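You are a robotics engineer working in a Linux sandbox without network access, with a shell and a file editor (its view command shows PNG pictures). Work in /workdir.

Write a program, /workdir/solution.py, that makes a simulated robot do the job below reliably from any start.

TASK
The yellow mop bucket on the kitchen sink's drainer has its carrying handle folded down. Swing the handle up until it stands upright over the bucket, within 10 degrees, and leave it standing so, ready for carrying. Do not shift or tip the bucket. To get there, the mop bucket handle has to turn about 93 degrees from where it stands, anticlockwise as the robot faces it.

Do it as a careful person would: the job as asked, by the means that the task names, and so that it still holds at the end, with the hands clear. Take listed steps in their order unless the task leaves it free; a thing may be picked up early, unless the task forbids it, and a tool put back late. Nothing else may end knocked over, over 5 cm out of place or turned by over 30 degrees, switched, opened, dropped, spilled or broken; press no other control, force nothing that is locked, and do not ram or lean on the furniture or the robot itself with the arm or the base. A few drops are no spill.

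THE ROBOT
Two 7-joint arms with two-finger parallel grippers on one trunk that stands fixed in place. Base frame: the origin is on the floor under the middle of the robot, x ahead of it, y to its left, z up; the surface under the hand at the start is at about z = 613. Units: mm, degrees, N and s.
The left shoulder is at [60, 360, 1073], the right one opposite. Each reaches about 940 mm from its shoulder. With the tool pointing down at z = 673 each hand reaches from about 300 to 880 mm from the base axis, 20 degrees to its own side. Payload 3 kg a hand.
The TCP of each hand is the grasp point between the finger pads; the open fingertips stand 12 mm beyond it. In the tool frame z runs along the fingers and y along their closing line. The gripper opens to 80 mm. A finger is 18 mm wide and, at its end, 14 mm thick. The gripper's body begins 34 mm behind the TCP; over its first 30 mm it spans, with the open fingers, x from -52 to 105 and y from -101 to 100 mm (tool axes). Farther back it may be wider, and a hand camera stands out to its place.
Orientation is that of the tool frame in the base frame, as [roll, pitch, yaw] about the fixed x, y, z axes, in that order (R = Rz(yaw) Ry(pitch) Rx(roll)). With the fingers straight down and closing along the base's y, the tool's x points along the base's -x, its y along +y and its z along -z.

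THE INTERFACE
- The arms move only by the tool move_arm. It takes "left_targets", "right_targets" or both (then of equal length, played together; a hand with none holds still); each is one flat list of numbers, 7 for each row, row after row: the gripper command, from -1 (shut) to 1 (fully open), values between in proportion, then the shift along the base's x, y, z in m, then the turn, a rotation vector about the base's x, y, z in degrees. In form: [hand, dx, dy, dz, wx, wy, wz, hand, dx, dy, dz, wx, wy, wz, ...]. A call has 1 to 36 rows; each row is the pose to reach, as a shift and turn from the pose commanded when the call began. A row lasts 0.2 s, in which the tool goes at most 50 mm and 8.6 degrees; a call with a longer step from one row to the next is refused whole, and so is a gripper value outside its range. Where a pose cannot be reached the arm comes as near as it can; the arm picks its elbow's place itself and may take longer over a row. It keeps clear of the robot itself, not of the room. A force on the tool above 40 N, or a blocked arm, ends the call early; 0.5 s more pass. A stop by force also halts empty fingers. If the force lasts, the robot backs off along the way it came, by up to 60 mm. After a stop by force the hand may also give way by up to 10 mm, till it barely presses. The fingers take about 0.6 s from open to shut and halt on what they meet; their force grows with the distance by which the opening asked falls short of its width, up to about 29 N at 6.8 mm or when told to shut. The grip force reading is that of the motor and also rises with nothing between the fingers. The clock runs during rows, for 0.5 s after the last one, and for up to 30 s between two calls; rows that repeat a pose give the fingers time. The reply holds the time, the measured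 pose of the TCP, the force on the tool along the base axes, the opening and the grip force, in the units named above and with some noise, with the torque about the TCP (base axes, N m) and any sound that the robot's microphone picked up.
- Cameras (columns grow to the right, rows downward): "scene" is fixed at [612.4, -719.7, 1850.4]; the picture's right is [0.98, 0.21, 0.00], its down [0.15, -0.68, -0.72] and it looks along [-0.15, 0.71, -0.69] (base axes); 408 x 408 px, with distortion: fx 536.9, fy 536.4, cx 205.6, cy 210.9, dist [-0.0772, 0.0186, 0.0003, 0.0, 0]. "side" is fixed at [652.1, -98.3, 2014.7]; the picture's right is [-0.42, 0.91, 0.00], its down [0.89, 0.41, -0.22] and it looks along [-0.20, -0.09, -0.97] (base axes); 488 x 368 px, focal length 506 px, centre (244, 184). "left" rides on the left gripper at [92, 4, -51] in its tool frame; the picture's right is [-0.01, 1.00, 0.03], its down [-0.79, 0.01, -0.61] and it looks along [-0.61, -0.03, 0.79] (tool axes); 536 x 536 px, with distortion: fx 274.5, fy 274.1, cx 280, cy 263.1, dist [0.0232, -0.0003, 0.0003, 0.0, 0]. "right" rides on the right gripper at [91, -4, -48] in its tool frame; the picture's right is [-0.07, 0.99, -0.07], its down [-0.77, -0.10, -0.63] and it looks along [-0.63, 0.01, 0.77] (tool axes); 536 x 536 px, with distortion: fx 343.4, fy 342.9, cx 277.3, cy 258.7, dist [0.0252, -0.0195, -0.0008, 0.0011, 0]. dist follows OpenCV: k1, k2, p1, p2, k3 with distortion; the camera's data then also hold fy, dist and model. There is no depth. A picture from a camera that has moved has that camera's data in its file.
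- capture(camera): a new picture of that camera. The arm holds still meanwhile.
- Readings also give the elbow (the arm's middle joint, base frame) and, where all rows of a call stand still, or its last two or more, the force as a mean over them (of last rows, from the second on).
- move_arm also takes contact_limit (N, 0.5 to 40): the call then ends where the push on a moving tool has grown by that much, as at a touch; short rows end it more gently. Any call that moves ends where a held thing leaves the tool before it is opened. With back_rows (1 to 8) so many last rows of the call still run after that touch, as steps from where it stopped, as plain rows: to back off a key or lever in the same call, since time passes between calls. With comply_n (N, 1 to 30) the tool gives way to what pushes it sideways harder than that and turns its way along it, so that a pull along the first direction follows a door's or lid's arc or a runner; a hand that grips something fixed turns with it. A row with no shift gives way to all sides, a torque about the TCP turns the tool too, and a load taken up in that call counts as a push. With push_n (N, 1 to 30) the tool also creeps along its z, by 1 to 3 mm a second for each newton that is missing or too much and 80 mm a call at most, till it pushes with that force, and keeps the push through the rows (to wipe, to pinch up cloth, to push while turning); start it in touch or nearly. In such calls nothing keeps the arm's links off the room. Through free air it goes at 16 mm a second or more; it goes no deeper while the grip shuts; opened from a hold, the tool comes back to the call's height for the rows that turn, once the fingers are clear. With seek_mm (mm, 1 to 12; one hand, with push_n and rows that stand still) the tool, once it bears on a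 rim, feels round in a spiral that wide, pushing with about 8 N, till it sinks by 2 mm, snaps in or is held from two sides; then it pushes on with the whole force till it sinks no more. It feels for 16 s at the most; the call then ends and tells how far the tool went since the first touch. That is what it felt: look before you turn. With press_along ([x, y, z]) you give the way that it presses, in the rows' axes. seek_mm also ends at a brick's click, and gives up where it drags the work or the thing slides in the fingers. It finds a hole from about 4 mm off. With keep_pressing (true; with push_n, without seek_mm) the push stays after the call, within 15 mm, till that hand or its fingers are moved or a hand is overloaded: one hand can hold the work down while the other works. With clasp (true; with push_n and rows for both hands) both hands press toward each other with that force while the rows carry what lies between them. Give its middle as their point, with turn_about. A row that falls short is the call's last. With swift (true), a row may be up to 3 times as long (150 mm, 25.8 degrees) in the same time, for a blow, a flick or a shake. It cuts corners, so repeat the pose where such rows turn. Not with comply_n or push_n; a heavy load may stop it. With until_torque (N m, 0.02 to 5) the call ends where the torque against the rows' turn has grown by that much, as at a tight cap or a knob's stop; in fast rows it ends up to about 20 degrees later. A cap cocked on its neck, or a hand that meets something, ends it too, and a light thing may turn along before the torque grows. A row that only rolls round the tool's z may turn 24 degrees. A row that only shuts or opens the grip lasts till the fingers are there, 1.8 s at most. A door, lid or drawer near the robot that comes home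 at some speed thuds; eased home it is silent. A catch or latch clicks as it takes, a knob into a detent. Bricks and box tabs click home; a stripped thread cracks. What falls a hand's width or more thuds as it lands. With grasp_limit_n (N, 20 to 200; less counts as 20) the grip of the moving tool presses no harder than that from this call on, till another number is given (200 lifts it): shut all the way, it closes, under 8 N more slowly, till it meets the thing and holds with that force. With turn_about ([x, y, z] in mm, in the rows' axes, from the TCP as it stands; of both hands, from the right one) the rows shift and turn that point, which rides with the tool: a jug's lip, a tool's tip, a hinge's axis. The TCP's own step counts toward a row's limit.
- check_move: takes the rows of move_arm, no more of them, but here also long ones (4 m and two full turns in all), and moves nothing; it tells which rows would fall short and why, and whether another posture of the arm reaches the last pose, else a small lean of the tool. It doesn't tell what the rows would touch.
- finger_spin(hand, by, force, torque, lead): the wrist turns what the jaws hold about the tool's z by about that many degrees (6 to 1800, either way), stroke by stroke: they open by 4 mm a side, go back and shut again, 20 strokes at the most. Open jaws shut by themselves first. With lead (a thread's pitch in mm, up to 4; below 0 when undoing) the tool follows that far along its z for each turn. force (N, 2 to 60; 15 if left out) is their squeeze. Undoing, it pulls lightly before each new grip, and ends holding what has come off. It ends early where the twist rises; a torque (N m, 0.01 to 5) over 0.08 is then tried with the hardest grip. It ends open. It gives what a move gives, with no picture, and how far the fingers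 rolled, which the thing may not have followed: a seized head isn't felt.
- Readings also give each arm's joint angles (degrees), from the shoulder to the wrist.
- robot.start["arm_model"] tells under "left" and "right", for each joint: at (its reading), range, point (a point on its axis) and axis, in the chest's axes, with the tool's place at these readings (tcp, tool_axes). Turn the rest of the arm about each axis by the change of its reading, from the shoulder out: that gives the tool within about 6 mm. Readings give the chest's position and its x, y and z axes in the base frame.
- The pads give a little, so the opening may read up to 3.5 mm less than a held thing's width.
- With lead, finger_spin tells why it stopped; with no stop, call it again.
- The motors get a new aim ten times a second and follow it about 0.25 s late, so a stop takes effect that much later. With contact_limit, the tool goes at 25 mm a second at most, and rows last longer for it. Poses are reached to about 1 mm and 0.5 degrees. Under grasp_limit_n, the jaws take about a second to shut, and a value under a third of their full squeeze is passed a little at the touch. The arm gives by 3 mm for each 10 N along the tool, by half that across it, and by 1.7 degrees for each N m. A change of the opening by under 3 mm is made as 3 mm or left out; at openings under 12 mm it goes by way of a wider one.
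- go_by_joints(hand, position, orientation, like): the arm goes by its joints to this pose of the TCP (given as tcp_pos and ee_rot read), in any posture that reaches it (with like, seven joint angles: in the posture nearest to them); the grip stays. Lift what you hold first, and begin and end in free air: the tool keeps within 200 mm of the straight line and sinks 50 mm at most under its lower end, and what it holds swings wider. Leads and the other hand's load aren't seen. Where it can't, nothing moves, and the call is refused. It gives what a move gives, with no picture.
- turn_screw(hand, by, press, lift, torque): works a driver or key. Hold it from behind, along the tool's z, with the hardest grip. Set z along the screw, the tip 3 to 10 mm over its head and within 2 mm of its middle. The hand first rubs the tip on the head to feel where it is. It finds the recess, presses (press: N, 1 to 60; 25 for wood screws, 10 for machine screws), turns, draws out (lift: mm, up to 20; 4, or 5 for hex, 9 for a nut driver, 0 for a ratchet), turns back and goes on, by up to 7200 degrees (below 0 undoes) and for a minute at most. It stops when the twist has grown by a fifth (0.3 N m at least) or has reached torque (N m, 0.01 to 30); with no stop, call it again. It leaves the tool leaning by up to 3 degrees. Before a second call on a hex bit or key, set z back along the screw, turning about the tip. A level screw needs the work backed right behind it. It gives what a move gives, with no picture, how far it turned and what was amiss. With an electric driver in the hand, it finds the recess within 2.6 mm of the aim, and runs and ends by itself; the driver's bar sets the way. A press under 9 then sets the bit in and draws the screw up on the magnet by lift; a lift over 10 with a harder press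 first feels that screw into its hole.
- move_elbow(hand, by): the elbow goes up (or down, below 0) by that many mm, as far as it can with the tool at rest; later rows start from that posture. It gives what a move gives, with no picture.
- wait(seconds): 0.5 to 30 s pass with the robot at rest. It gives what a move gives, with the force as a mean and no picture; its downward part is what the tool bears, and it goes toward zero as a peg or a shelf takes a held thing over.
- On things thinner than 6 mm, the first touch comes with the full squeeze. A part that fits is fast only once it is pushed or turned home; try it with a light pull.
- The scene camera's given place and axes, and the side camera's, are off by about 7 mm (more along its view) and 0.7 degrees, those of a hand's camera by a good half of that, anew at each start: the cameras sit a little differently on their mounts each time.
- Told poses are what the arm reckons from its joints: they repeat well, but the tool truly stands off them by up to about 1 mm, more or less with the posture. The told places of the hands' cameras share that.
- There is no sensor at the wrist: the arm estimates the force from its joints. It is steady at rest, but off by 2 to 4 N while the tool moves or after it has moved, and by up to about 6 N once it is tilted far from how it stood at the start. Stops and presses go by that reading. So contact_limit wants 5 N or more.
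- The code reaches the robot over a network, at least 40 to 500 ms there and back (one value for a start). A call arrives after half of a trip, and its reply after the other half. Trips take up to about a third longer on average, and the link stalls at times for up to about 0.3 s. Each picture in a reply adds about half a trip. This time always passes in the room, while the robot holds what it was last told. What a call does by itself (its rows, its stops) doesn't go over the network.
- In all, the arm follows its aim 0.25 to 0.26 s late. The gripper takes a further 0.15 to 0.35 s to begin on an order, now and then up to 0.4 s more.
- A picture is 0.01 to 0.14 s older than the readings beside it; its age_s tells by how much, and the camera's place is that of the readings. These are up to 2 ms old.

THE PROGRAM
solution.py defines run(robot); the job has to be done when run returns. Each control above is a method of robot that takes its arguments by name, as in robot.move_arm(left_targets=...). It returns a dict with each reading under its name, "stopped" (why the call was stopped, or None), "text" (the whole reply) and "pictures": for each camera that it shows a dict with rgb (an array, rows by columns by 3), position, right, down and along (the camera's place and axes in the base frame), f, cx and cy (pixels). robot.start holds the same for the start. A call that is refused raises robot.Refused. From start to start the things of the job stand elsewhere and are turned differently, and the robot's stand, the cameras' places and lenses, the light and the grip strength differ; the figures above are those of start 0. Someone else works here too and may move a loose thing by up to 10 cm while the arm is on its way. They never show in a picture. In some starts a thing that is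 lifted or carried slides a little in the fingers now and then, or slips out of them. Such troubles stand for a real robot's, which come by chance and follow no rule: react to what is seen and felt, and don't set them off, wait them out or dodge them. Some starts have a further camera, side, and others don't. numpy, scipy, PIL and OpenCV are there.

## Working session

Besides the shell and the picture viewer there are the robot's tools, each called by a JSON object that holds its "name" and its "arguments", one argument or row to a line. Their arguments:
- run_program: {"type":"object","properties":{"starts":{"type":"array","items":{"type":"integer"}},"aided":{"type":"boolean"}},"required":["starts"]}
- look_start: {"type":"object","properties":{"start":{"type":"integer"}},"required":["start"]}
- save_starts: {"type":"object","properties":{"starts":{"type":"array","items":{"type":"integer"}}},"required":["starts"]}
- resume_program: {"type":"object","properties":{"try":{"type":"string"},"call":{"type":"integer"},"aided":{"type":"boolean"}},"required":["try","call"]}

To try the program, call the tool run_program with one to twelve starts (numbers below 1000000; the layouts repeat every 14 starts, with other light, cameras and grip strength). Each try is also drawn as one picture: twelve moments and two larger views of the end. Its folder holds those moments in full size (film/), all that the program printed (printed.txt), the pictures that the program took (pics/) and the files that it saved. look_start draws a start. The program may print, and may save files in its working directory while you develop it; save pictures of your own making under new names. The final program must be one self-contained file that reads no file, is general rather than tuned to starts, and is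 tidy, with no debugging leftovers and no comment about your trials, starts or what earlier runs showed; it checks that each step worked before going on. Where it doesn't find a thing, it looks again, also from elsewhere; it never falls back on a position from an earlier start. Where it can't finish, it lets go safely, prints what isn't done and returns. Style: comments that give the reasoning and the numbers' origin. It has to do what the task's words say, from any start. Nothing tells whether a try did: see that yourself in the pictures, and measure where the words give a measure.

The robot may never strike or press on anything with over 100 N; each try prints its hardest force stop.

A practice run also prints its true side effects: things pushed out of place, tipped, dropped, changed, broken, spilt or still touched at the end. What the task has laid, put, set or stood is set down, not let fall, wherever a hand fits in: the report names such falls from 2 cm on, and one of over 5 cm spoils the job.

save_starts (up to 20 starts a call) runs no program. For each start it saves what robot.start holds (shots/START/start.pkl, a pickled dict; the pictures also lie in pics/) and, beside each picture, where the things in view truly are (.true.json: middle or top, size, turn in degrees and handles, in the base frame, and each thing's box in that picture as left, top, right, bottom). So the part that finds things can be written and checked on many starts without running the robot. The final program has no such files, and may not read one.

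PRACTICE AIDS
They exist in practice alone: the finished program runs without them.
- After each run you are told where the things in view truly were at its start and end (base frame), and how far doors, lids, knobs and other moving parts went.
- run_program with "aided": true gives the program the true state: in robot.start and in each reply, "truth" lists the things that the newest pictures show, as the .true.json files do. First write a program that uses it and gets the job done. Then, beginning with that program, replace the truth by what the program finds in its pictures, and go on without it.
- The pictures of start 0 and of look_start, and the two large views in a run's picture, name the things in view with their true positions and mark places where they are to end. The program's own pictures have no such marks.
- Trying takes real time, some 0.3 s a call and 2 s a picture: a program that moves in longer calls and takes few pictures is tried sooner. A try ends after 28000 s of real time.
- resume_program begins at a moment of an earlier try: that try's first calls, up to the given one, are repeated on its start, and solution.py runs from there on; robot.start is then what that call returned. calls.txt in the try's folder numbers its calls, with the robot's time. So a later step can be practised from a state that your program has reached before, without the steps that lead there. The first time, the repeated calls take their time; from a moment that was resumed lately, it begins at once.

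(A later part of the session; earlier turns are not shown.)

```bash
cd /workdir && ls -la . dev runs && cat dev/p1.py
```

```text
.:
total 76
drwxr-xr-x  7 agent agent  4096 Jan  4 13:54 .
drwxr-xr-x 22 root  root   4096 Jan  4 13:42 ..
drwxr-xr-x  2 agent agent  4096 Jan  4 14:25 dev
drwxr-xr-x  2 agent agent  4096 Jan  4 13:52 pics
drwxr-xr-x 10 agent agent  4096 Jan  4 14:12 runs
drwxr-xr-x 42 agent agent  4096 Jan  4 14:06 shots
-rw-r--r--  1 agent agent 47452 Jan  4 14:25 solution.py
drwxr-xr-x  3 agent agent  4096 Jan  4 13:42 start0

dev:
total 208
drwxr-xr-x 2 agent agent  4096 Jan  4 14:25 .
drwxr-xr-x 7 agent agent  4096 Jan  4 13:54 ..
-rw-r--r-- 1 agent agent  4301 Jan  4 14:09 arm0.py
-rw-r--r-- 1 agent agent  2139 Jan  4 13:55 base.py
-rw-r--r-- 1 agent agent  3877 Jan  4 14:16 calib.py
-rw-r--r-- 1 agent agent   807 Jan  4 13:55 e1.py
-rw-r--r-- 1 agent agent  2106 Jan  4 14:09 e2.py
-rw-r--r-- 1 agent agent  2158 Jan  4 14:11 e3.py
-rw-r--r-- 1 agent agent  1666 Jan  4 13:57 geo.py
-rw-r--r-- 1 agent agent   732 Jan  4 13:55 grid.py
-rw-r--r-- 1 agent agent   981 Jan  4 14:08 map.py
-rw-r--r-- 1 agent agent    85 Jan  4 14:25 mk.sh
-rw-r--r-- 1 agent agent 21753 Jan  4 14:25 p1.py
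-rw-r--r-- 1 agent agent 25699 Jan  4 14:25 p2.py
-rw-r--r-- 1 agent agent 17594 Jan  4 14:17 shape.pkl
-rw-r--r-- 1 agent agent   826 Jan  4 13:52 sheet.py
-rw-r--r-- 1 agent agent 47452 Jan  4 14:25 sol.py
-rw-r--r-- 1 agent agent  1010 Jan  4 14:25 tplan.py
-rw-r--r-- 1 agent agent   530 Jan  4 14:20 trough.py
-rw-r--r-- 1 agent agent  1167 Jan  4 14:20 tstat.py
-rw-r--r-- 1 agent agent   751 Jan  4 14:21 tvis.py
-rw-r--r-- 1 agent agent  6172 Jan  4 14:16 vis0.py
-rw-r--r-- 1 agent agent   814 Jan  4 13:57 yel.py
-rw-r--r-- 1 agent agent   561 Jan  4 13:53 zoom.py

runs:
total 40
drwxr-xr-x 10 agent agent 4096 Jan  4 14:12 .
drwxr-xr-x  7 agent agent 4096 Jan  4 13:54 ..
drwxr-xr-x  4 agent agent 4096 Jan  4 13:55 002_start2
drwxr-xr-x  4 agent agent 4096 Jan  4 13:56 003_start2
drwxr-xr-x  4 agent agent 4096 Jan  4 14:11 005_start13
drwxr-xr-x  4 agent agent 4096 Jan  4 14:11 005_start2
drwxr-xr-x  4 agent agent 4096 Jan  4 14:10 005_start3
drwxr-xr-x  4 agent agent 4096 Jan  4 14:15 006_start0
drwxr-xr-x  4 agent agent 4096 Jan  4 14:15 006_start11
drwxr-xr-x  4 agent agent 4096 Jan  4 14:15 006_start13
"""Swing the mop bucket's carrying handle upright without moving the bucket.

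The handle is a flat strap, hinged on the long axis of the oval bucket. Folded, it lies under the
rim and sticks out only 12 mm past it. The bucket slides at forces too small for the arm to feel,
so everything is measured by eye: a model of the bucket is fitted to the outline of its yellow in
all cameras. One hand lifts the strap past the rim on its lower finger, pinches it where there is
room, and follows the hinge's arc to the top.

Units are mm and degrees; joint angles are in radians inside the arm model.
"""
from collections import namedtuple
from itertools import combinations, product

import cv2
import numpy as np
from scipy import ndimage, optimize
from scipy.spatial.transform import Rotation

HANDS = ("left", "right")
UP = np.array([0.0, 0.0, 1.0])


def unit(v):
    return v / np.linalg.norm(v, axis=-1, keepdims=True)


def turn(axis, degrees):
    return Rotation.from_euler(axis, degrees, degrees=True).as_matrix()


# ---------------------------------------------------------------------------------------------
# The bucket's shape
#
# Its frame has the origin in the middle of the hinge axis, y along that axis toward the wringer
# and z up. The figures are proportions measured from pictures, given for a bucket 371 mm long;
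# the size of the one at hand is fitted.
# ---------------------------------------------------------------------------------------------

OVAL = 1.35                         # length over width, the same at every height
RIM = 137.6                         # half width of the rim
FOOT_Z, RIM_Z, WRINGER_Z = -243.0, 22.5, 43.9
WRINGER_Y, WRINGER_RADIUS = 64.2, 110.7
STRAP = np.array([140.4, 192.0])    # half axes of the strap's middle line
STRAP_WIDTH, STRAP_THICKNESS = 18.8, 8.0
FOLDED, UPRIGHT = -3.0, 90.0        # the handle's angle, rising from the bucket's +x
BODY, WRINGER, HANDLE = range(3)


class Bucket(namedtuple("Bucket", "x y z yaw size angle")):
    """Where the bucket stands, how large it is and how its handle is turned."""

    @property
    def pivot(self):
        return np.array(self[:3])

    def frame(self, angle=0.0):
        """Axes of the bucket, or of its handle when that is at the given angle."""
        return turn("z", self.yaw) @ turn("y", -angle)

    def place(self, points, angle=0.0):
        return self.pivot + self.size * points @ self.frame(angle).T


def rings(profile, count, stretch=1.0, y=0.0):
    """A (radius, z) profile swept round z: count x len(profile) x 3."""
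    t = np.linspace(0, 2 * np.pi, count, endpoint=False)[:, None]
    radius, z = np.array(profile, float).T
    return np.stack([radius * np.cos(t), y + stretch * radius * np.sin(t), z + 0 * t], -1)


def strap_points(outward, across, count=61):
    """A cross-section, given as offsets from the middle line, swept along the strap."""
    t = np.linspace(-np.pi / 2, np.pi / 2, count)[:, None]
    return np.stack([(STRAP[0] + outward) * np.cos(t), (STRAP[1] + outward) * np.sin(t),
                     across + 0 * t], -1)


class Mesh:
    """Bucket, wringer and handle as outward-facing quads."""

    def __init__(self):
        body = [(1, FOOT_Z), (110.6, FOOT_Z), *np.linspace((113.8, -239.8), (130, 14.4), 13),
                (RIM, 14.4), (RIM, 18.7), (133.8, RIM_Z), (132.1, RIM_Z), (110, -235), (1, -235)]
        wringer = [(1, -85), *np.linspace((63.8, -85), (102.7, 41), 5),
                   (WRINGER_RADIUS, 41), (WRINGER_RADIUS, WRINGER_Z), (1, WRINGER_Z)]
        clips = [((100, 40, 14), (128.6, 88.4, 41.7)), ((-128.6, 40, 14), (-100, 88.4, 41.7)),
                 ((-24.2, 165, 14), (24.2, 185.8, 41.7))]
        strap = strap_points(STRAP_WIDTH / 2 * np.array([1, 0.39, -0.39, -1, -0.39, 0.39]),
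                             STRAP_THICKNESS / 2 * np.array([0, 1, 1, 0, -1, -1]))
        pieces = [(BODY, *self.tube(rings(body, 72, stretch=OVAL))),
                  (WRINGER, *self.tube(rings(wringer, 48, y=WRINGER_Y))),
                  *[(WRINGER, *self.box(*clip)) for clip in clips],
                  (HANDLE, *self.tube(strap, closed=False))]
        first = np.cumsum([0] + [len(points) for _, points, _ in pieces])
        self.points = np.vstack([points for _, points, _ in pieces])
        self.part = np.concatenate([[part] * len(points) for part, points, _ in pieces])
        self.quads = np.vstack([quads + n for (_, _, quads), n in zip(pieces, first)])
        face = {(a, b): f for f, quad in enumerate(self.quads.tolist())
                for a, b in zip(quad, quad[1:] + quad[:1])}
        # Each row: the edge's two ends, its own face and the face across it.
        edges = np.array([(a, b, f, face[b, a]) for (a, b), f in face.items() if (b, a) in face])
        # No use for measuring: the strap at its lugs, which aren't modelled, and the wringer's
        # lower part, which is tinted yellow by the light inside the bucket.
        vague = (((self.part == HANDLE) & (self.points[:, 0] < 25))
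                 | ((self.part == WRINGER) & (self.points[:, 2] < -60)))
        self.edges = edges[~vague[edges[:, :2]].any(1)]

    @staticmethod
    def tube(grid, closed=True):
        i = np.arange(grid.size // 3).reshape(grid.shape[:2])
        quads = np.stack([np.roll(i, by, (0, 1)) for by in (0, (-1, 0), -1, (0, -1))], -1)
        return grid.reshape(-1, 3), (quads if closed else quads[:-1]).reshape(-1, 4)

    @staticmethod
    def box(low, high):
        corners = [[(low, high)[k >> i & 1][i] for i in range(3)] for k in range(8)]
        return np.array(corners, float), np.array(quads)

    def placed(self, bucket, which=slice(None)):
        points = self.points[which]
        return np.where((self.part[which] == HANDLE)[..., None],
                        bucket.place(points, bucket.angle), bucket.place(points))


MESH = Mesh()


# ---------------------------------------------------------------------------------------------
# Seeing
# ---------------------------------------------------------------------------------------------

YELLOW = 0.3    # saturation: the bucket has 0.4 to 0.7, its mirror image in the steel about 0.2

Outline = namedtuple("Outline", "ends part normal px_per_mm found matched refuted")


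class View:
    """One picture with its camera. `error` is that camera's mounting error, shift and turn."""

    def __init__(self, name, picture, white=None):
        self.name, self.picture = name, picture
        self.position = np.array(picture["position"], float)
        self.axes = np.array([picture["right"], picture["down"], picture["along"]], float).T
        # The offsets of a few grey levels keep the grain of dark pixels from passing as colour.
        rgb = cv2.GaussianBlur(np.asarray(picture["rgb"], np.float32), (0, 0), 0.6) + 3
        self.white = self.colour_cast(rgb) if white is None else white
        red, green, blue = (rgb / self.white).transpose(2, 0, 1)
        self.chroma = np.minimum(red, green) - blue
        self.yellow = self.chroma / (np.minimum(red, green) + 4)

    @staticmethod
    def colour_cast(rgb):
        """The kitchen is mostly steel and grey tiles, so its pale pixels show the cast."""
        top = rgb.max(2)
        pale = rgb[(rgb.min(2) > 0.6 * top) & (top > 30) & (top < 245)]
        return np.median(pale / pale.mean(1, keepdims=True), 0) if len(pale) else np.ones(3)

    def local(self, points, error):
        mount = Rotation.from_rotvec(error[3:], degrees=True).as_matrix()
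        return ((points - self.position) @ self.axes - error[:3]) @ mount

    def pixels(self, local):
        """Array coordinates (a pixel's middle is a whole number) of points in the camera frame."""
        c = self.picture
        k1, k2, p1, p2, k3 = c.get("dist", np.zeros(5))
        x, y = local[..., 0] / local[..., 2], local[..., 1] / local[..., 2]
        r2 = np.minimum(x * x + y * y, 2.0)     # the lens model doesn't hold outside the picture
        gain = 1 + r2 * (k1 + r2 * (k2 + r2 * k3))
        u = x * gain + 2 * p1 * x * y + p2 * (r2 + 2 * x * x)
        v = y * gain + 2 * p2 * x * y + p1 * (r2 + 2 * y * y)
        return np.stack([c["cx"] + c["f"] * u, c["cy"] + c.get("fy", c["f"]) * v], -1) - 0.5

    def yellow_ray(self):
        """Direction to the middle of the largest yellow patch, or None."""
        patches, _ = ndimage.label(ndimage.binary_opening(self.yellow > YELLOW, iterations=4))
        areas = np.bincount(patches.ravel(), minlength=2)[1:]
        if areas.max() < 400:
            return None
        row, column = ndimage.center_of_mass(patches == areas.argmax() + 1)
        c = self.picture
        return unit(self.axes @ [column - c["cx"], row - c["cy"], c["f"]])

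    def expected_edges(self, points):
        """The mesh edges that part yellow from not yellow here, with normals out of the yellow."""
        q = points[MESH.quads]
        front = (np.cross(q[:, 2] - q[:, 0], q[:, 3] - q[:, 1]) * q.mean(1)).sum(1) < 0
        ends = MESH.edges[front[MESH.edges[:, 2]] & ~front[MESH.edges[:, 3]], :2]
        ends = ends[(points[ends, 2] > 20).all(1)]
        px = self.pixels(points[ends].mean(1))
        ends = ends[((px > 4) & (px < np.array(self.yellow.shape[::-1]) - 5)).all(1)]
        middle = points[ends].mean(1)
        ray = middle / middle[:, 2:]
        normal = unit(np.cross(points[ends[:, 0]], points[ends[:, 1]]) * [1, 1, 0])

        # A ray meets a triangle if it is a positive mix of the corners; the mix sums to 1 / depth.
        triangles = np.vstack([MESH.quads[front][:, :3], MESH.quads[front][:, [0, 2, 3]]])
        corners = points[triangles]
        cofactors = np.cross(np.roll(corners, -1, 1), np.roll(corners, -2, 1))
        volume = (cofactors[:, 0] * corners[:, 0]).sum(1) - 1e-9
        inverse = (cofactors / volume[:, None, None]).astype(np.float32).transpose(1, 2, 0)
        part = MESH.part[triangles[:, 0]]

        def cast(offset_px, solid=True):
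            """Whether it is yellow so far outside each edge, and 1 / depth there."""
            mix = (ray + offset_px * normal / self.picture["f"]).astype(np.float32) @ inverse
            nearness = np.where((mix.min(0) >= 0) & solid, mix.sum(0), 0)
            return (nearness.max(1) > 0) & (part[nearness.argmax(1)] == BODY), nearness.max(1)

        # Both colours have to be wider than the pictures' blur of about 2.5 px.
        own = MESH.part[ends[:, 0]] == BODY
        behind, nearness = cast(0.2)
        clear = ((behind != own) & (nearness * middle[:, 2] < 1)
                 & (cast(2.5)[0] != own) & (cast(-2.5)[0] == own))
        # An edge of the strap proves nothing where the yellow would end within 7 mm anyway.
        covered, _ = cast(-2.5 - 7 * self.picture["f"] / middle[:, 2:], solid=part != HANDLE)
        clear &= covered | (MESH.part[ends[:, 0]] != HANDLE)
        return ends[clear], (normal[:, :2] * np.where(own, 1, -1)[:, None])[clear]

    def outline(self, bucket, error, reach_mm):
        """Search across each expected edge for the place where the yellow really ends."""
        points = self.local(MESH.placed(bucket), error)
        ends, normal = self.expected_edges(points)
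        middle = points[ends].mean(1)
        px, px_per_mm = self.pixels(middle), self.picture["f"] / middle[:, 2]
        reach = np.clip(reach_mm * px_per_mm, 2.5, 30)[:, None]
        along = np.arange(-33, 33.1, 0.5)
        probes = (px[:, None] + along[:, None] * normal[:, None]).transpose(2, 0, 1)[::-1]
        yellow, chroma = (ndimage.map_coordinates(image, probes, order=1, mode="nearest")
                          for image in (self.yellow, self.chroma))
        # Saturation tells the edge from mere shading; it falls by 0.13 or more within 3 px.
        drop = np.minimum(np.roll(yellow, 3, 1), 0.5) - np.maximum(np.roll(yellow, -3, 1), 0)
        peaks = ((drop > 0.13) & (drop >= ndimage.maximum_filter1d(drop, 7, axis=1))
                 & (np.abs(along) <= reach))
        best = along[np.argmax(peaks * drop / (1 + 2 * (along / reach) ** 2), 1)]
        # Chroma mixes linearly under blur, so its steepest fall gives the fraction of a pixel.
        fall = np.maximum(-ndimage.gaussian_filter1d(chroma, 1.0, axis=1, order=1), 0)
        weight = fall ** 3 * (np.abs(along - best[:, None]) <= 2.5)
        offset = (weight * along).sum(1) / (weight.sum(1) + 1e-12)
        matched = peaks.any(1) & weight.any(1)
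        # A missing edge may be hidden by an arm, but yellow on its far side proves it wrong.
        refuted = ~matched & (yellow[:, np.searchsorted(along, 2.0)] > YELLOW)
        return Outline(ends, MESH.part[ends[:, 0]], normal, px_per_mm,
                       px + offset[:, None] * normal, matched, refuted)

    def misfit(self, outline, bucket, error):
        """Pixels from the model's edges to the found ones."""
        px = self.pixels(self.local(MESH.placed(bucket, outline.ends).mean(1), error))
        return ((outline.found - px) * outline.normal).sum(1)


def rough_places(views):
    """Guesses at the bucket, best first, from how its silhouette covers the yellow pixels."""
    shrink = 4
    hull = rings([(113.8, FOOT_Z), (RIM, RIM_Z)], 20, stretch=OVAL).reshape(-1, 3)
    wringer = rings([(WRINGER_RADIUS, WRINGER_Z)], 20, y=WRINGER_Y).reshape(-1, 3)
    # Covering a grey pixel costs less than covering a yellow one earns: it may be a finger.
    gains = [np.where(v.yellow[::shrink, ::shrink] > YELLOW, 1.0, -0.6) for v in views]

    def cost(place):
        bucket, total = Bucket(*place, FOLDED), 0.0
        points = bucket.place(np.vstack([hull, wringer]))
        for view, gain in zip(views, gains):
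            local = (points - view.position) @ view.axes
            local[:, 2] = np.maximum(local[:, 2], 30)
            px = np.round(view.pixels(local) * 16 / shrink).astype(np.int32)
            mask = np.zeros(gain.shape, np.uint8)
            cv2.fillConvexPoly(mask, cv2.convexHull(px[:len(hull)]), 1, shift=4)
            cv2.fillConvexPoly(mask, cv2.convexHull(px[len(hull):]), 0, shift=4)
            total += gain[mask > 0].sum()
        return 5000 * (bucket.size - 1) ** 2 - total    # sizes differ by some percent only

    rays = [(v.position, v.yellow_ray()) for v in views]
    seeds = []
    for pair in combinations([(eye, ray) for eye, ray in rays if ray is not None], 2):
        across = [(np.eye(3) - np.outer(ray, ray), eye) for eye, ray in pair]
        crossing = np.linalg.pinv(sum(a for a, _ in across)) @ sum(a @ eye for a, eye in across)
        # The middle of the yellow lies about a third of the way down the bucket, and up to
        # half its width aside where the wringer or a picture's border hides a part.
        seeds += [crossing + (dx, dy, -FOOT_Z / 3) for dx, dy in product((-90, 0, 90), repeat=2)]
    if not seeds:
        return []

    def descend(place):
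        simplex = np.vstack([place, place + np.diag([40, 40, 40, 20, 0.05])])
        return optimize.minimize(cost, place, method="Nelder-Mead", options={
            "initial_simplex": simplex, "xatol": 1.0, "fatol": 5.0, "maxfev": 250}).x

    places = [descend(min((np.r_[seed, yaw, 1.0] for seed in seeds), key=cost))
              for yaw in range(0, 360, 40)]
    places = [descend(place) for place in sorted(places, key=cost)[:3]]
    return [Bucket(*place, FOLDED) for place in sorted(places, key=cost)]


Fit = namedtuple("Fit", "state covariance sound handle_votes")


class Tracker:
    """Kalman filter over the bucket (first six states) and each camera's mounting error.

    The errors are several mm, more than the strap allows; views from differently turned hand
    poses tell them apart from the bucket's place.
    """
    SLIDING = [0, 1, 3]     # x, y and yaw change when someone moves the bucket
    ANGLE = 5
    ENOUGH_VOTES = 8        # edge pieces of about 9 mm each that confirm the handle

    def __init__(self, cameras):
        self.slot = {name: slice(6 + 6 * i, 12 + 6 * i) for i, name in enumerate(cameras)}
        # The robot's data: fixed cameras are off by 7 mm (more along the view) and 0.7 degrees
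        # in all, those on the hands by a good half of that.
        spread = [1000, 1000, 1000, 360, 0.1, 30]
        for name in cameras:
            spread += [2.2, 2.2, 4, 0.25, 0.25, 0.25] if name in HANDS else [4, 4, 8, 0.4, 0.4, 0.4]
        self.state = np.zeros(len(spread))
        self.state[:6] = Bucket(0, 0, 0, 0, 1.0, FOLDED)
        self.covariance = np.diag(np.square(spread))
        self.white = {}
        self.known = self.handle_seen = False
        self.moved = 0.0    # how far the bucket's outline has gone since the look before

    @property
    def bucket(self):
        return Bucket(*self.state[:6])

    def expect(self, angle):
        """Where the handle should be by now; the next look tests that first."""
        self.state[self.ANGLE], self.handle_seen = angle, False

    def update(self, pictures):
        """Take in pictures of one moment. False if they don't show the bucket."""
        views = [View(name, picture, self.white.get(name)) for name, picture in pictures.items()]
        self.white.update({view.name: view.white for view in views})
        for guess in self.guesses(views):
            fit = self.fit(views, guess, 100.0, (25, 20, 15, 10, 6, 4), with_handle=False)
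            if fit.sound:
                break
        else:
            return False
        self.moved = self.slide(fit) if self.known else 0.0
        # Under 2 mm a shift is the noise of one look, and the earlier looks still count.
        slack = 0.1 if self.known and self.moved < 2.0 else 100.0
        fit.state[self.ANGLE] = self.handle_angle(views, fit.state)
        fit = self.fit(views, fit.state, slack, (7, 4, 2.5, 2.5), with_handle=True)
        self.state, self.covariance, self.known = fit.state, fit.covariance, True
        self.handle_seen = fit.handle_votes >= self.ENOUGH_VOTES
        return True

    def guesses(self, views):
        if self.known:
            yield self.state
        for bucket in rough_places(views):
            guess = self.state.copy()
            taken = self.SLIDING if self.known else slice(0, 5)
            guess[taken] = np.array(bucket)[taken]
            guess[3] = self.state[3] + (guess[3] - self.state[3] + 180) % 360 - 180
            yield guess

    def prior(self, slack):
        """Information matrix of the earlier looks, if the bucket may have slid by slack mm."""
        drift = np.zeros(len(self.state))
        drift[self.SLIDING] = slack, slack, np.degrees(slack / RIM)
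        drift[self.ANGLE] = 90.0
        return np.linalg.inv(self.covariance + np.diag(drift ** 2)), drift

    def slide(self, fit):
        """The part of a loose fit's change that errors of the cameras don't explain."""
        information, drift = self.prior(100.0)
        dx, dy, yaw = (drift ** 2 * (information @ (fit.state - self.state)))[self.SLIDING]
        return np.linalg.norm([dx, dy, np.radians(yaw) * RIM])

    def fit(self, views, state, slack, reaches, with_handle):
        """Gauss-Newton steps, searching ever more narrowly for the edges."""
        prior, _ = self.prior(slack)
        for reach in reaches:
            information, pull = prior.copy(), prior @ (self.state - state)
            agreeing = votes = 0
            for view in views:
                used = np.r_[0:6, self.slot[view.name]]
                now = state[used]
                edges = view.outline(Bucket(*now[:6]), now[6:], reach)
                misfit, *nudged = (view.misfit(edges, Bucket(*s[:6]), s[6:])
                                   for s in (now, *(now + 1e-3 * np.eye(12))))
                slope = (misfit - np.array(nudged)) / 1e-3
                # An edge is good to 0.7 px and the shape to 0.5 mm; outliers are weighted down.
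                outlier = np.maximum(0.6, reach * edges.px_per_mm / 4)
                weight = (edges.matched & ((edges.part != HANDLE) | with_handle)) / (
                    (0.7 ** 2 + (0.5 * edges.px_per_mm) ** 2) * (1 + (misfit / outlier) ** 2))
                information[np.ix_(used, used)] += (slope * weight) @ slope.T
                pull[used] += (slope * weight) @ misfit
                close = edges.matched & (np.abs(misfit) < 1.5 * np.maximum(1, edges.px_per_mm))
                fixed = edges.part != HANDLE
                # A view agrees if a third of the outline shows and three quarters of that fits.
                shown = (edges.matched | edges.refuted)[fixed].sum()
                agreeing += close[fixed].sum() >= max(20, fixed.sum() / 3, 0.75 * shown)
                votes += close[~fixed].sum() - 2 * edges.refuted[~fixed].sum()
            state = state + np.linalg.solve(information, pull)
        return Fit(state, np.linalg.inv(information), agreeing >= 2, votes)

    def handle_angle(self, views, state):
        """The expected angle if the pictures bear it out, else the best of the whole swing."""
        def votes(angle):
            bucket, yes, no = Bucket(*state[:5], angle), 0, 0
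            for view in views:
                edges = view.outline(bucket, state[self.slot[view.name]], 5.0)
                yes += edges.matched[edges.part == HANDLE].sum()
                no += edges.refuted[edges.part == HANDLE].sum()
            return yes - 2 * no

        expected = state[self.ANGLE]
        support = votes(expected)
        if support >= 2 * self.ENOUGH_VOTES:
            return expected
        # Steps of 3 degrees leave the strap within the 5 mm that are searched.
        best, angle = max((votes(a), a) for a in np.arange(FOLDED, 181 - FOLDED, 3.0))
        return angle if best >= support + self.ENOUGH_VOTES else expected
```

```bash
cd /workdir && cat dev/p2.py
```

```text
# ---------------------------------------------------------------------------------------------
# The arms' reach and the room they need
# ---------------------------------------------------------------------------------------------

Pose = namedtuple("Pose", "position axes")

# From the gripper's data, in the tool frame.
FINGERTIP, FINGER_WIDTH, FINGER_THICKNESS, FULL_OPENING = 12.0, 18.0, 14.0, 80.0
PALM = np.array([(x, y, z) for z in (-34, -85) for x, y in [
    *product((-25, 0, 35), (-101, -50, 0, 50, 101)), *product((-52, 70, 105), (-25, 25))]], float)
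FINGERS = np.array([(0, y, FINGERTIP) for y in (-54, -27, 0, 27, 54)], float)

# The sink unit is over 600 mm deep and the robot needs 300 mm to stand before it, so wall and
# taps are out of the way of an arm that keeps short of this x.
FORWARD_LIMIT = 880.0
MAST_RADIUS = 80.0      # the robot's own mast, round the base axis


class Arm:
    """Kinematics of one arm, for many postures at once (one per row)."""

    def __init__(self, start, hand):
        model = start["arm_model"][hand]
        chest, origin = np.array(start["chest axes"]).T, np.array(start["chest position"])
        self.reference = np.radians(model["at"])
        self.low, self.high = np.radians(model["range"]).T
        chain = np.array([*model["point"], model["tcp"]]) @ chest.T + origin
        self.shoulder, self.links = chain[0], np.diff(chain, axis=0)
        self.axes = unit(np.array(model["axis"]) @ chest.T)
        self.tool = Rotation.from_matrix(chest @ np.array(model["tool_axes"]).T).as_matrix()

    def forward(self, q):
        """The tool's pose, and a point and the axis of each joint."""
        frame, point = np.tile(np.eye(3), (len(q), 1, 1)), np.tile(self.shoulder, (len(q), 1))
        points, axes = [], []
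        for angle, axis, link in zip((q - self.reference).T, self.axes, self.links):
            points.append(point)
            axes.append(frame @ axis)
            frame = frame @ Rotation.from_rotvec(np.outer(angle, axis)).as_matrix()
            point = point + frame @ link
        return Pose(point, frame @ self.tool), np.stack(points, 1), np.stack(axes, 1)

    def solve(self, q, poses, steps, relax=0.1):
        """Damped least squares from q, drifting off the joint limits: postures and success."""
        position, axes = (np.array(column) for column in zip(*poses))
        q = np.broadcast_to(q, (len(position), 7))
        lever = 300.0   # makes mm and radians comparable
        for left in range(steps, -1, -1):
            tool, points, joint_axes = self.forward(q)
            error = np.hstack([(position - tool.position) / lever,
                               Rotation.from_matrix(axes @ tool.axes.swapaxes(1, 2)).as_rotvec()])
            if not left:
                return q, np.linalg.norm(error, axis=1) < 1 / lever
            moves = np.dstack([np.cross(joint_axes, tool.position[:, None] - points) / lever,
                               joint_axes])
            jacobian = moves.swapaxes(1, 2)
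            off_centre = (2 * q - self.low - self.high) / (self.high - self.low)
            drift = -(relax if left > 3 else 0) * off_centre[..., None] ** 3
            step = (drift + moves @ np.linalg.solve(jacobian @ moves + 0.002 * np.eye(6),
                                                    error[..., None] - jacobian @ drift))[..., 0]
            step /= np.maximum(1, 2 * np.abs(step).max(1, keepdims=True))
            q = np.clip(q + step, self.low, self.high)

    def slack(self, q):
        """Degrees to the nearest joint limit; the elbow is straight at a reading of 27."""
        to_limit = np.degrees(np.minimum(q - self.low, self.high - q).min(1))
        return np.minimum(to_limit, np.degrees(q[:, 3]) - 27)

    def body(self, q, hand_points):
        """Points on the hand, and balls that enclose elbow, forearm and wrist: centres, radii."""
        tool, joints, _ = self.forward(q)
        elbow, wrist = joints[:, 3], joints[:, 4]
        balls = [(joints[:, 2], 90), (elbow, 100), ((2 * elbow + wrist) / 3, 80),
                 ((elbow + 2 * wrist) / 3, 110), (wrist, 110), (joints[:, 6], 80),
                 (tool.position - 130 * tool.axes[:, :, 2], 70)]
        hand = tool.position[:, None] + hand_points @ tool.axes.swapaxes(1, 2)
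        return (np.hstack([hand, np.stack([centre for centre, _ in balls], 1)]),
                np.r_[np.zeros(len(hand_points)), [radius for _, radius in balls]])

    def room_gap(self, q, bucket):
        """Distance to the forward limit, the drainer's level or the mast."""
        centres, radii = self.body(q, PALM)
        drainer = bucket.z + FOOT_Z * bucket.size
        return (np.min([FORWARD_LIMIT - centres[..., 0], centres[..., 2] - drainer,
                        np.linalg.norm(centres[..., :2], axis=2) - MAST_RADIUS], 0) - radii).min(1)

    def bucket_gap(self, q, bucket, at_work=False):
        """Distance to the bucket. At work, the fingers and the raised handle don't count."""
        centres, radii = self.body(q, PALM if at_work else np.vstack([PALM, FINGERS]))
        # The bucket is taken as an oval column out to the folded strap and up to the wringer.
        local = (centres - bucket.pivot) @ bucket.frame()
        half = bucket.size * (STRAP + STRAP_WIDTH / 2)
        ratio = np.linalg.norm(local[..., :2] / half, axis=2)
        beside = (ratio - 1) * ratio / (np.linalg.norm(local[..., :2] / half ** 2, axis=2) + 1e-9)
        above = local[..., 2] - WRINGER_Z * bucket.size
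        gap = np.where(np.minimum(beside, above) > 0, np.hypot(beside, above),
                       np.maximum(beside, above))
        if not at_work:
            strap = bucket.place(strap_points(STRAP_WIDTH / 2, 0, 31)[:, 0], bucket.angle)
            gap = np.minimum(gap, np.linalg.norm(centres[:, :, None] - strap, axis=3).min(2))
        return (gap - radii).min(1)

    def way_is_clear(self, q_from, q_to, bucket):
        way = np.linspace(q_from, q_to, 40)
        return self.bucket_gap(way, bucket).min() > 35 and self.room_gap(way, bucket).min() > -20


# ---------------------------------------------------------------------------------------------
# Planning
# ---------------------------------------------------------------------------------------------

# Round the folded strap, jaws this wide put the upper fingertip level with the rim: it can't
# slip under the rim and tip the bucket on the way up.
FORK_OPENING = 32.0
RIM_GAP = 3.0           # fingertips to rim while passing it; that leaves 9 mm of strap to lift
PINCH_DEPTH = 10.0      # so much further in, the pads cover the strap's whole width
LET_GO = 60.0           # so far back, the fingertips are 50 mm clear of the strap
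# Stops on the way in, as (back, up). At the first the whole hand, 101 mm to each side of the
# TCP, is still above the wringer.
WAY_IN = ((90.0, 180.0), (70.0, 80.0), (55.0, 0.0), (20.0, 0.0))


class Hold(namedtuple("Hold", "hand place skew flip")):
    """A way to take the strap: `place` degrees round the oval from its middle, the fingers in its
    plane and `skew` degrees off square, and the hand either way up."""

    def pose(self, bucket, angle, back=0.0, up=0.0):
        """The tool with the handle at `angle`, drawn `back` from where it just passes the rim."""
        cos, sin, _ = turn("z", self.place)[:, 0]
        outward = unit(np.array([cos, sin / OVAL, 0]))
        z, y = -turn("z", self.skew) @ outward, self.flip * UP
        corner = FINGER_WIDTH / 2 * abs(np.sin(np.radians(self.skew)))
        tip = bucket.size * RIM * np.array([cos, OVAL * sin, 0]) + (RIM_GAP + corner) * outward
        frame = bucket.frame(angle)
        return Pose(bucket.pivot + frame @ (tip - (FINGERTIP + back) * z) + up * UP,
                    frame @ np.column_stack([np.cross(y, z), y, z]))

    def lever(self, bucket):
        return bucket.size * RIM * np.cos(np.radians(self.place)) + RIM_GAP

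    def pinch_angle(self, bucket):
        """The angle from which the lower finger can go in deep, over rim and wringer."""
        radius = self.lever(bucket) - PINCH_DEPTH - FINGER_WIDTH / 2
        below = FORK_OPENING / 2 + FINGER_THICKNESS
        height = WRINGER_Z * bucket.size + RIM_GAP
        rise = np.degrees(np.arctan2(below, radius) + np.arcsin(height / np.hypot(radius, below)))
        return np.clip(bucket.angle, rise, 180 - rise)


def plan_holds(arm, hand, q_now, bucket):
    """The holds that this arm can carry through, as (cost, hold, posture at the first stop)."""
    # The places leave out 10 to 35 degrees, where the fingers would meet the wringer's clip.
    places = (-60, -52, -45, -37, -30, -20, -10, 0, 38, 45, 52, 60)
    holds = 8 * [Hold(hand, *choice) for choice in product(places, (-15, 0, 15), (1, -1))]
    scatter = np.random.default_rng(0).normal(size=(len(holds), 7))
    q = np.clip(q_now + scatter * [0.7, 0.5, 0.9, 0.2, 1.0, 0.5, 1.3], arm.low, arm.high)
    way = ([(bucket.angle, *stop) for stop in WAY_IN]
           + [(angle,) for angle in np.linspace(bucket.angle, UPRIGHT, 8)] + [(UPRIGHT, LET_GO)])
    postures, possible, slack, room = [], True, np.inf, np.inf
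    for stop in way:
        poses = {hold: hold.pose(bucket, *stop) for hold in set(holds)}
        steps, relax = (6, 0.1) if postures else (30, 0.3)
        q, reached = arm.solve(q, [poses[hold] for hold in holds], steps, relax)
        postures.append(q)
        possible &= reached & (arm.bucket_gap(q, bucket, at_work=True) > 12)
        slack, room = np.minimum(slack, arm.slack(q)), np.minimum(room, arm.room_gap(q, bucket))
    pace = np.degrees(np.abs(np.diff(postures, axis=0)).max((0, 2)))    # high near a singularity
    possible &= (slack > 3) & (room > 0) & (pace < 45)
    # Best is a square hold with a long lever, in an easy posture near the present one.
    place, skew = np.array([(hold.place, hold.skew) for hold in holds]).T
    cost = (30 / np.cos(np.radians(place)) + 0.7 * np.abs(skew) + 1.5 * np.maximum(0, 28 - slack)
            + 0.7 * np.maximum(0, pace - 15) + 0.2 * np.maximum(0, 80 - room)
            + np.abs(postures[0] - q_now).sum(1))
    best = {}
    for i in sorted(np.flatnonzero(possible), key=cost.__getitem__):
        best.setdefault(holds[i], (cost[i], holds[i], postures[0][i]))
    return list(best.values())


def plan_viewpoints(arm, mount, q_now, bucket, wish):
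    """Poses and postures that aim the hand's camera at the bucket, nearest to the wish first.

    The wish is: degrees outward from the line to the shoulder, elevation, distance and roll.
    """
    changes = sorted(product((0, -1, 1), (0, -1, 1, -2), (0, -1, 1, 2), (0, -1, 1, -2, 2)),
                     key=lambda change: np.square(change).sum())
    to_shoulder = unit((arm.shoulder - bucket.pivot) * [1, 1, 0])
    poses = []
    for outward, elevation, distance, roll in wish + np.array(changes) * [20, 9, 50, 18]:
        level = turn("z", -np.sign(arm.shoulder[1]) * outward) @ to_shoulder
        along = -unit(level + np.tan(np.radians(elevation)) * UP)
        right = unit(np.cross(UP, along))   # the cameras are mounted upside down
        axes = np.column_stack([right, np.cross(along, right), along]) @ turn("z", roll)
        # Tilted by 10 degrees, the camera has the bucket clear of the fingers.
        axes = axes @ turn("x", -10) @ mount.axes.T
        poses.append(Pose(bucket.pivot - distance * along - axes @ mount.position, axes))
    q, reached = arm.solve(q_now, poses, 30, relax=0.3)
    fine = (reached & (arm.slack(q) > 8) & (arm.room_gap(q, bucket) > 0)
            & (arm.bucket_gap(q, bucket) > 110))
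    return [(poses[i], q[i]) for i in np.flatnonzero(fine)]


def plan_step_away(arm, q_now, pose, bucket):
    """The straight 130 mm shift that gains most room from the bucket without first nearing it."""
    directions = unit(np.array([d for d in product((-1, 0, 1), (-1, 0, 1), (0, 0.4, 1)) if any(d)]))
    q, fine = q_now, True
    start = arm.bucket_gap(q_now[None], bucket)[0]
    for distance in np.linspace(0, 130, 11)[1:]:
        poses = [Pose(pose.position + distance * d, pose.axes) for d in directions]
        q, reached = arm.solve(q, poses, 5)
        gap = arm.bucket_gap(q, bucket)
        fine &= reached & (arm.slack(q) > 5) & (arm.room_gap(q, bucket) > 0) & (gap > start - 3)
    gain = gap + 40 * directions[:, 2] + 2 * np.minimum(arm.slack(q), 25)
    return poses[np.argmax(np.where(fine, gain, -np.inf))] if fine.any() else None


# ---------------------------------------------------------------------------------------------
# Moving
# ---------------------------------------------------------------------------------------------

class Setback(Exception):
    """A step didn't work; the job may be taken up again after letting go."""


class Hand:
    """One arm's motions. Rows count from the commanded pose, so that is kept here as `aim`."""

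    def __init__(self, robot, name):
        self.robot, self.name, self.reading = robot, name, robot.start
        self.arm = Arm(robot.start, name)
        self.aim, self.home = self.pose, (self.pose, self.joints)
        self.opening = FULL_OPENING
        camera = robot.start["pictures"][name]
        axes = np.array([camera["right"], camera["down"], camera["along"]]).T
        self.mount = Pose((camera["position"] - self.aim.position) @ self.aim.axes,
                          Rotation.from_matrix(self.aim.axes.T @ axes).as_matrix())

    def read(self, what):
        return np.array(self.reading[f"{self.name}_{what}"], float)

    @property
    def pose(self):
        return Pose(self.read("tcp_pos"), turn("xyz", self.read("ee_rot")))

    @property
    def joints(self):
        return np.radians(self.read("joint angles"))

    def offset(self, pose):
        """Shift and rotation vector from the aim to a pose."""
        rotation = Rotation.from_matrix(pose.axes @ self.aim.axes.T)
        return pose.position - self.aim.position, rotation.as_rotvec(degrees=True)

    def targets(self, poses):
        command = 2 * self.opening / FULL_OPENING - 1
        rows = [(command, *(shift / 1000), *twist) for shift, twist in map(self.offset, poses)]
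        return {f"{self.name}_targets": np.ravel(rows).tolist()}

    def arrive(self, reading, pose):
        self.reading, self.aim = reading, pose
        shift, twist = map(np.linalg.norm, self.offset(self.pose))
        # Poses are reached to 1 mm. Where it stops or falls short, the robot aims at where it is.
        if reading["stopped"] or shift > 1.5 or twist > 1.5:
            self.aim = self.pose
        if reading["stopped"] or shift > 4 or twist > 3:
            raise Setback(reading["stopped"] or f"the {self.name} hand fell {shift:.0f} mm short")

    def follow(self, poses, **options):
        """One row for each pose, 36 to a call."""
        for first in range(0, len(poses), 36):
            rows = poses[first:first + 36]
            self.arrive(self.robot.move_arm(**self.targets(rows), **options), rows[-1])

    def can_follow(self, poses):
        return "fall short" not in self.robot.check_move(**self.targets(poses))["text"]

    def line(self, pose, speed, **options):
        """Straight to a pose at `speed` mm/s; a row lasts 0.2 s and may turn by 8.6 degrees."""
        shift, twist = self.offset(pose)
        count = 1 + int(max(np.linalg.norm(shift) / (0.2 * speed), np.linalg.norm(twist) / 7))
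        self.follow([Pose(self.aim.position + part * shift,
                          Rotation.from_rotvec(part * twist, degrees=True).as_matrix()
                          @ self.aim.axes) for part in np.arange(1, count + 1) / count], **options)

    def set_jaws(self, opening):
        self.opening = opening
        self.follow([self.aim] * 4)     # the fingers start up to 0.75 s late and take 0.6 s

    def travel(self, pose, q, bucket):
        """By the joints through free air, if need be by way of the start pose. False if barred."""
        for way in ([(pose, q)], [self.home, (pose, q)]):
            postures = [self.joints] + [posture for _, posture in way]
            if not all(self.arm.way_is_clear(a, b, bucket) for a, b in zip(postures, postures[1:])):
                continue
            try:
                for stop, posture in way:
                    angles = Rotation.from_matrix(stop.axes).as_euler("xyz", degrees=True)
                    self.arrive(self.robot.go_by_joints(
                        hand=self.name, position=stop.position.tolist(),
                        orientation=angles.tolist(), like=np.degrees(posture).tolist()), stop)
                return True
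            except self.robot.Refused:
                continue
        return False

    def go_to_view(self, bucket, wish):
        choices = plan_viewpoints(self.arm, self.mount, self.joints, bucket, wish)
        return any(self.travel(pose, q, bucket) for pose, q in choices[:8])

    def step_away(self, bucket):
        pose = plan_step_away(self.arm, self.joints, self.aim, bucket)
        if pose is not None and self.can_follow([pose]):
            self.line(pose, speed=100)


# ---------------------------------------------------------------------------------------------
# The job
# ---------------------------------------------------------------------------------------------

ATTEMPTS = 6
GOOD_LEAN, ALLOWED_LEAN = 5.0, 10.0     # aim for half of what the task allows
TOUCH = 10.0    # N; the force reading is itself off by up to 6 N with the tool tilted
# Viewpoints: the free hand watches from its own side, out of the way. The working hand looks
# with its camera rolled to either side, which makes a mounting error show with opposite signs.
WATCH = (25, 40, 520, 0)
SURVEY = ((0, 45, 480, 60), (0, 55, 330, -60))


class Job:
    def __init__(self, robot):
        self.robot = robot
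        self.hands = {name: Hand(robot, name) for name in HANDS}
        self.cameras = list(robot.start["pictures"])
        self.tracker = Tracker(self.cameras)
        self.worker = None      # the hand that is down at the bucket
        self.surveyed = set()
        self.barred = set()     # holds that the robot turned out not to reach
        self.deeper = 0.0       # added to the reach under the strap once it has slid off

    @property
    def bucket(self):
        return self.tracker.bucket

    @property
    def lean(self):
        return abs(self.bucket.angle - UPRIGHT) if self.tracker.handle_seen else np.inf

    def sees_bucket(self):
        pictures = {name: self.robot.capture(camera=name)["pictures"][name]
                    for name in self.cameras}
        return self.tracker.update(pictures)

    def look(self):
        # The second go is for a bucket that was being moved between the pictures.
        if not (self.sees_bucket() or self.sees_bucket()):
            raise Setback("the bucket is out of sight")

    def search(self):
        """Sweep both hands' cameras across the sink from the start poses, high above it."""
        if self.tracker.known and not all([hand.travel(*hand.home, self.bucket)
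                                           for hand in self.hands.values()]):
            raise Setback("the bucket is out of sight and the way up isn't clear")
        for yaws in ((-25, 25), (-45, -20), (20, 45)):
            for hand, yaw in zip(self.hands.values(), yaws):
                home, _ = hand.home
                hand.line(Pose(home.position, turn("z", yaw) @ turn("y", -15) @ home.axes), 100)
            if self.sees_bucket():
                return
        raise Setback("the bucket wasn't found")

    def holds(self, hands):
        plans = [plan for hand in hands
                 for plan in plan_holds(hand.arm, hand.name, hand.joints, self.bucket)
                 if plan[1] not in self.barred]
        if not plans:
            raise Setback("no hand can follow the handle's swing from here")
        return [(hold, q) for _, hold, q in sorted(plans, key=lambda plan: plan[0])]

    def survey(self):
        """Pick the working hand, post the other as a watcher and measure the bucket closely."""
        hold, _ = self.holds(self.hands.values())[0]
        hand = self.hands[hold.hand]
        watcher, = (other for other in self.hands.values() if other is not hand)
        watcher.go_to_view(self.bucket, WATCH)
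        self.look()
        if hand not in self.surveyed:
            for *place, roll in SURVEY:
                # The last roll is toward the way that the hand has to turn for its hold.
                side = np.sign(hold.pose(self.bucket, FOLDED).axes[2, 1])
                if hand.go_to_view(self.bucket, (*place, side * roll)):
                    self.look()
            self.surveyed.add(hand)
        return hand

    def approach(self, hand):
        """Bring the open jaws up to the strap, looking again at each stop."""
        for hold, q in self.holds([hand])[:8]:
            if hand.travel(hold.pose(self.bucket, self.bucket.angle, *WAY_IN[0]), q, self.bucket):
                break
            self.barred.add(hold)
        else:
            raise Setback(f"the {hand.name} hand found no clear way to the handle")
        hand.set_jaws(FORK_OPENING)
        if abs(hand.read("grip_width") - FORK_OPENING) > 4:
            raise Setback("the jaws didn't open as asked")
        for number, stop in enumerate(WAY_IN):
            self.look()
            bucket = self.bucket
            # A small change is made up for on the way; a large one needs a new plan.
            shift, _ = hand.offset(hold.pose(bucket, bucket.angle, *stop))
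            if np.linalg.norm(shift) > stop[0] / 4:
                self.barred.clear()
                raise Setback(f"the handle is {np.linalg.norm(shift):.0f} mm from where it was")
            rest = [hold.pose(bucket, bucket.angle, *later) for later in WAY_IN[number + 1:]]
            swing = [hold.pose(bucket, angle) for angle in np.linspace(bucket.angle, UPRIGHT, 20)]
            if not hand.can_follow(rest + swing + [hold.pose(bucket, UPRIGHT, LET_GO)]):
                self.barred.add(hold)
                raise Setback(f"the {hand.name} arm can't follow the swing in this posture")
            if rest:
                self.worker = hand
                hand.line(rest[0], speed=25, contact_limit=TOUCH)
        if not self.tracker.handle_seen:
            raise Setback("the handle isn't to be seen before the fingers")
        return hold

    def swing_up(self, hand, hold):
        bucket = self.bucket
        angle = hold.pinch_angle(bucket)

        def arc(start, end, back):
            # Rows of 3 degrees stay within 0.05 mm of the arc and are too slow to fling the strap.
            angles = np.linspace(start, end, 2 + int(abs(end - start) / 3))[1:]
            return [hold.pose(bucket, a, back) for a in angles]

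        hand.line(hold.pose(bucket, bucket.angle, -self.deeper), speed=20, contact_limit=TOUCH)
        if angle != bucket.angle:
            # A pinch on the 9 mm beside the rim would squeeze the strap out or jam the fingers
            # against the rim. Lying loose on the lower finger, it can do neither.
            hand.follow(arc(bucket.angle, angle, -self.deeper), contact_limit=TOUCH)
            lag = np.degrees((FORK_OPENING - STRAP_THICKNESS) / 2 / hold.lever(bucket))
            self.tracker.expect(angle - lag * np.sign(angle - bucket.angle))
            self.look()
            if self.tracker.moved > 8:
                raise Setback(f"the bucket has moved by {self.tracker.moved:.0f} mm")
            if abs(self.bucket.angle - angle) > lag + 5:
                self.deeper = min(self.deeper + RIM_GAP / 2, RIM_GAP)
                raise Setback("the handle didn't come up with the finger")
            bucket = self.bucket
        hand.line(hold.pose(bucket, angle, -PINCH_DEPTH), speed=20, contact_limit=TOUCH)
        hand.set_jaws(0.0)
        self.check_pinch(hand)
        hand.follow(arc(angle, UPRIGHT, -PINCH_DEPTH), contact_limit=2 * TOUCH)
        self.tracker.expect(UPRIGHT)
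        self.check_pinch(hand)

    def check_pinch(self, hand):
        # The pads give, so the opening may read up to 3.5 mm less than the strap is thick.
        if abs(hand.read("grip_width") - STRAP_THICKNESS * self.bucket.size) > 4:
            raise Setback("the handle isn't between the fingers")

    def let_go(self):
        """Open, draw the fingers straight off the strap and get well clear."""
        hand, self.worker = self.worker, None
        if hand is None:
            return
        hand.set_jaws(FORK_OPENING)
        position, axes = hand.aim
        hand.line(Pose(position - LET_GO * axes[:, 2], axes), speed=40)
        self.sees_bucket()
        hand.step_away(self.bucket)

    def attempt(self):
        try:
            hand = self.survey()
            if self.lean > GOOD_LEAN:
                self.swing_up(hand, self.approach(hand))
        finally:
            self.let_go()

    def run(self):
        in_sight = self.tracker.update(self.robot.start["pictures"])
        for _ in range(ATTEMPTS):
            try:
                if not in_sight:
                    self.search()
                self.attempt()
            except (Setback, self.robot.Refused) as why:
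                print(f"Setback: {why}.")
            # Judge only after a pause, so that a handle that sinks back is noticed.
            self.robot.wait(seconds=2)
            in_sight = self.sees_bucket()
            if in_sight and self.lean <= GOOD_LEAN:
                break
        if in_sight and self.lean < ALLOWED_LEAN:
            print(f"Done: the handle stands {self.lean:.1f} degrees off upright.")
        else:
            print("Not done: the handle wasn't seen standing upright.")


def run(robot):
    Job(robot).run()
```

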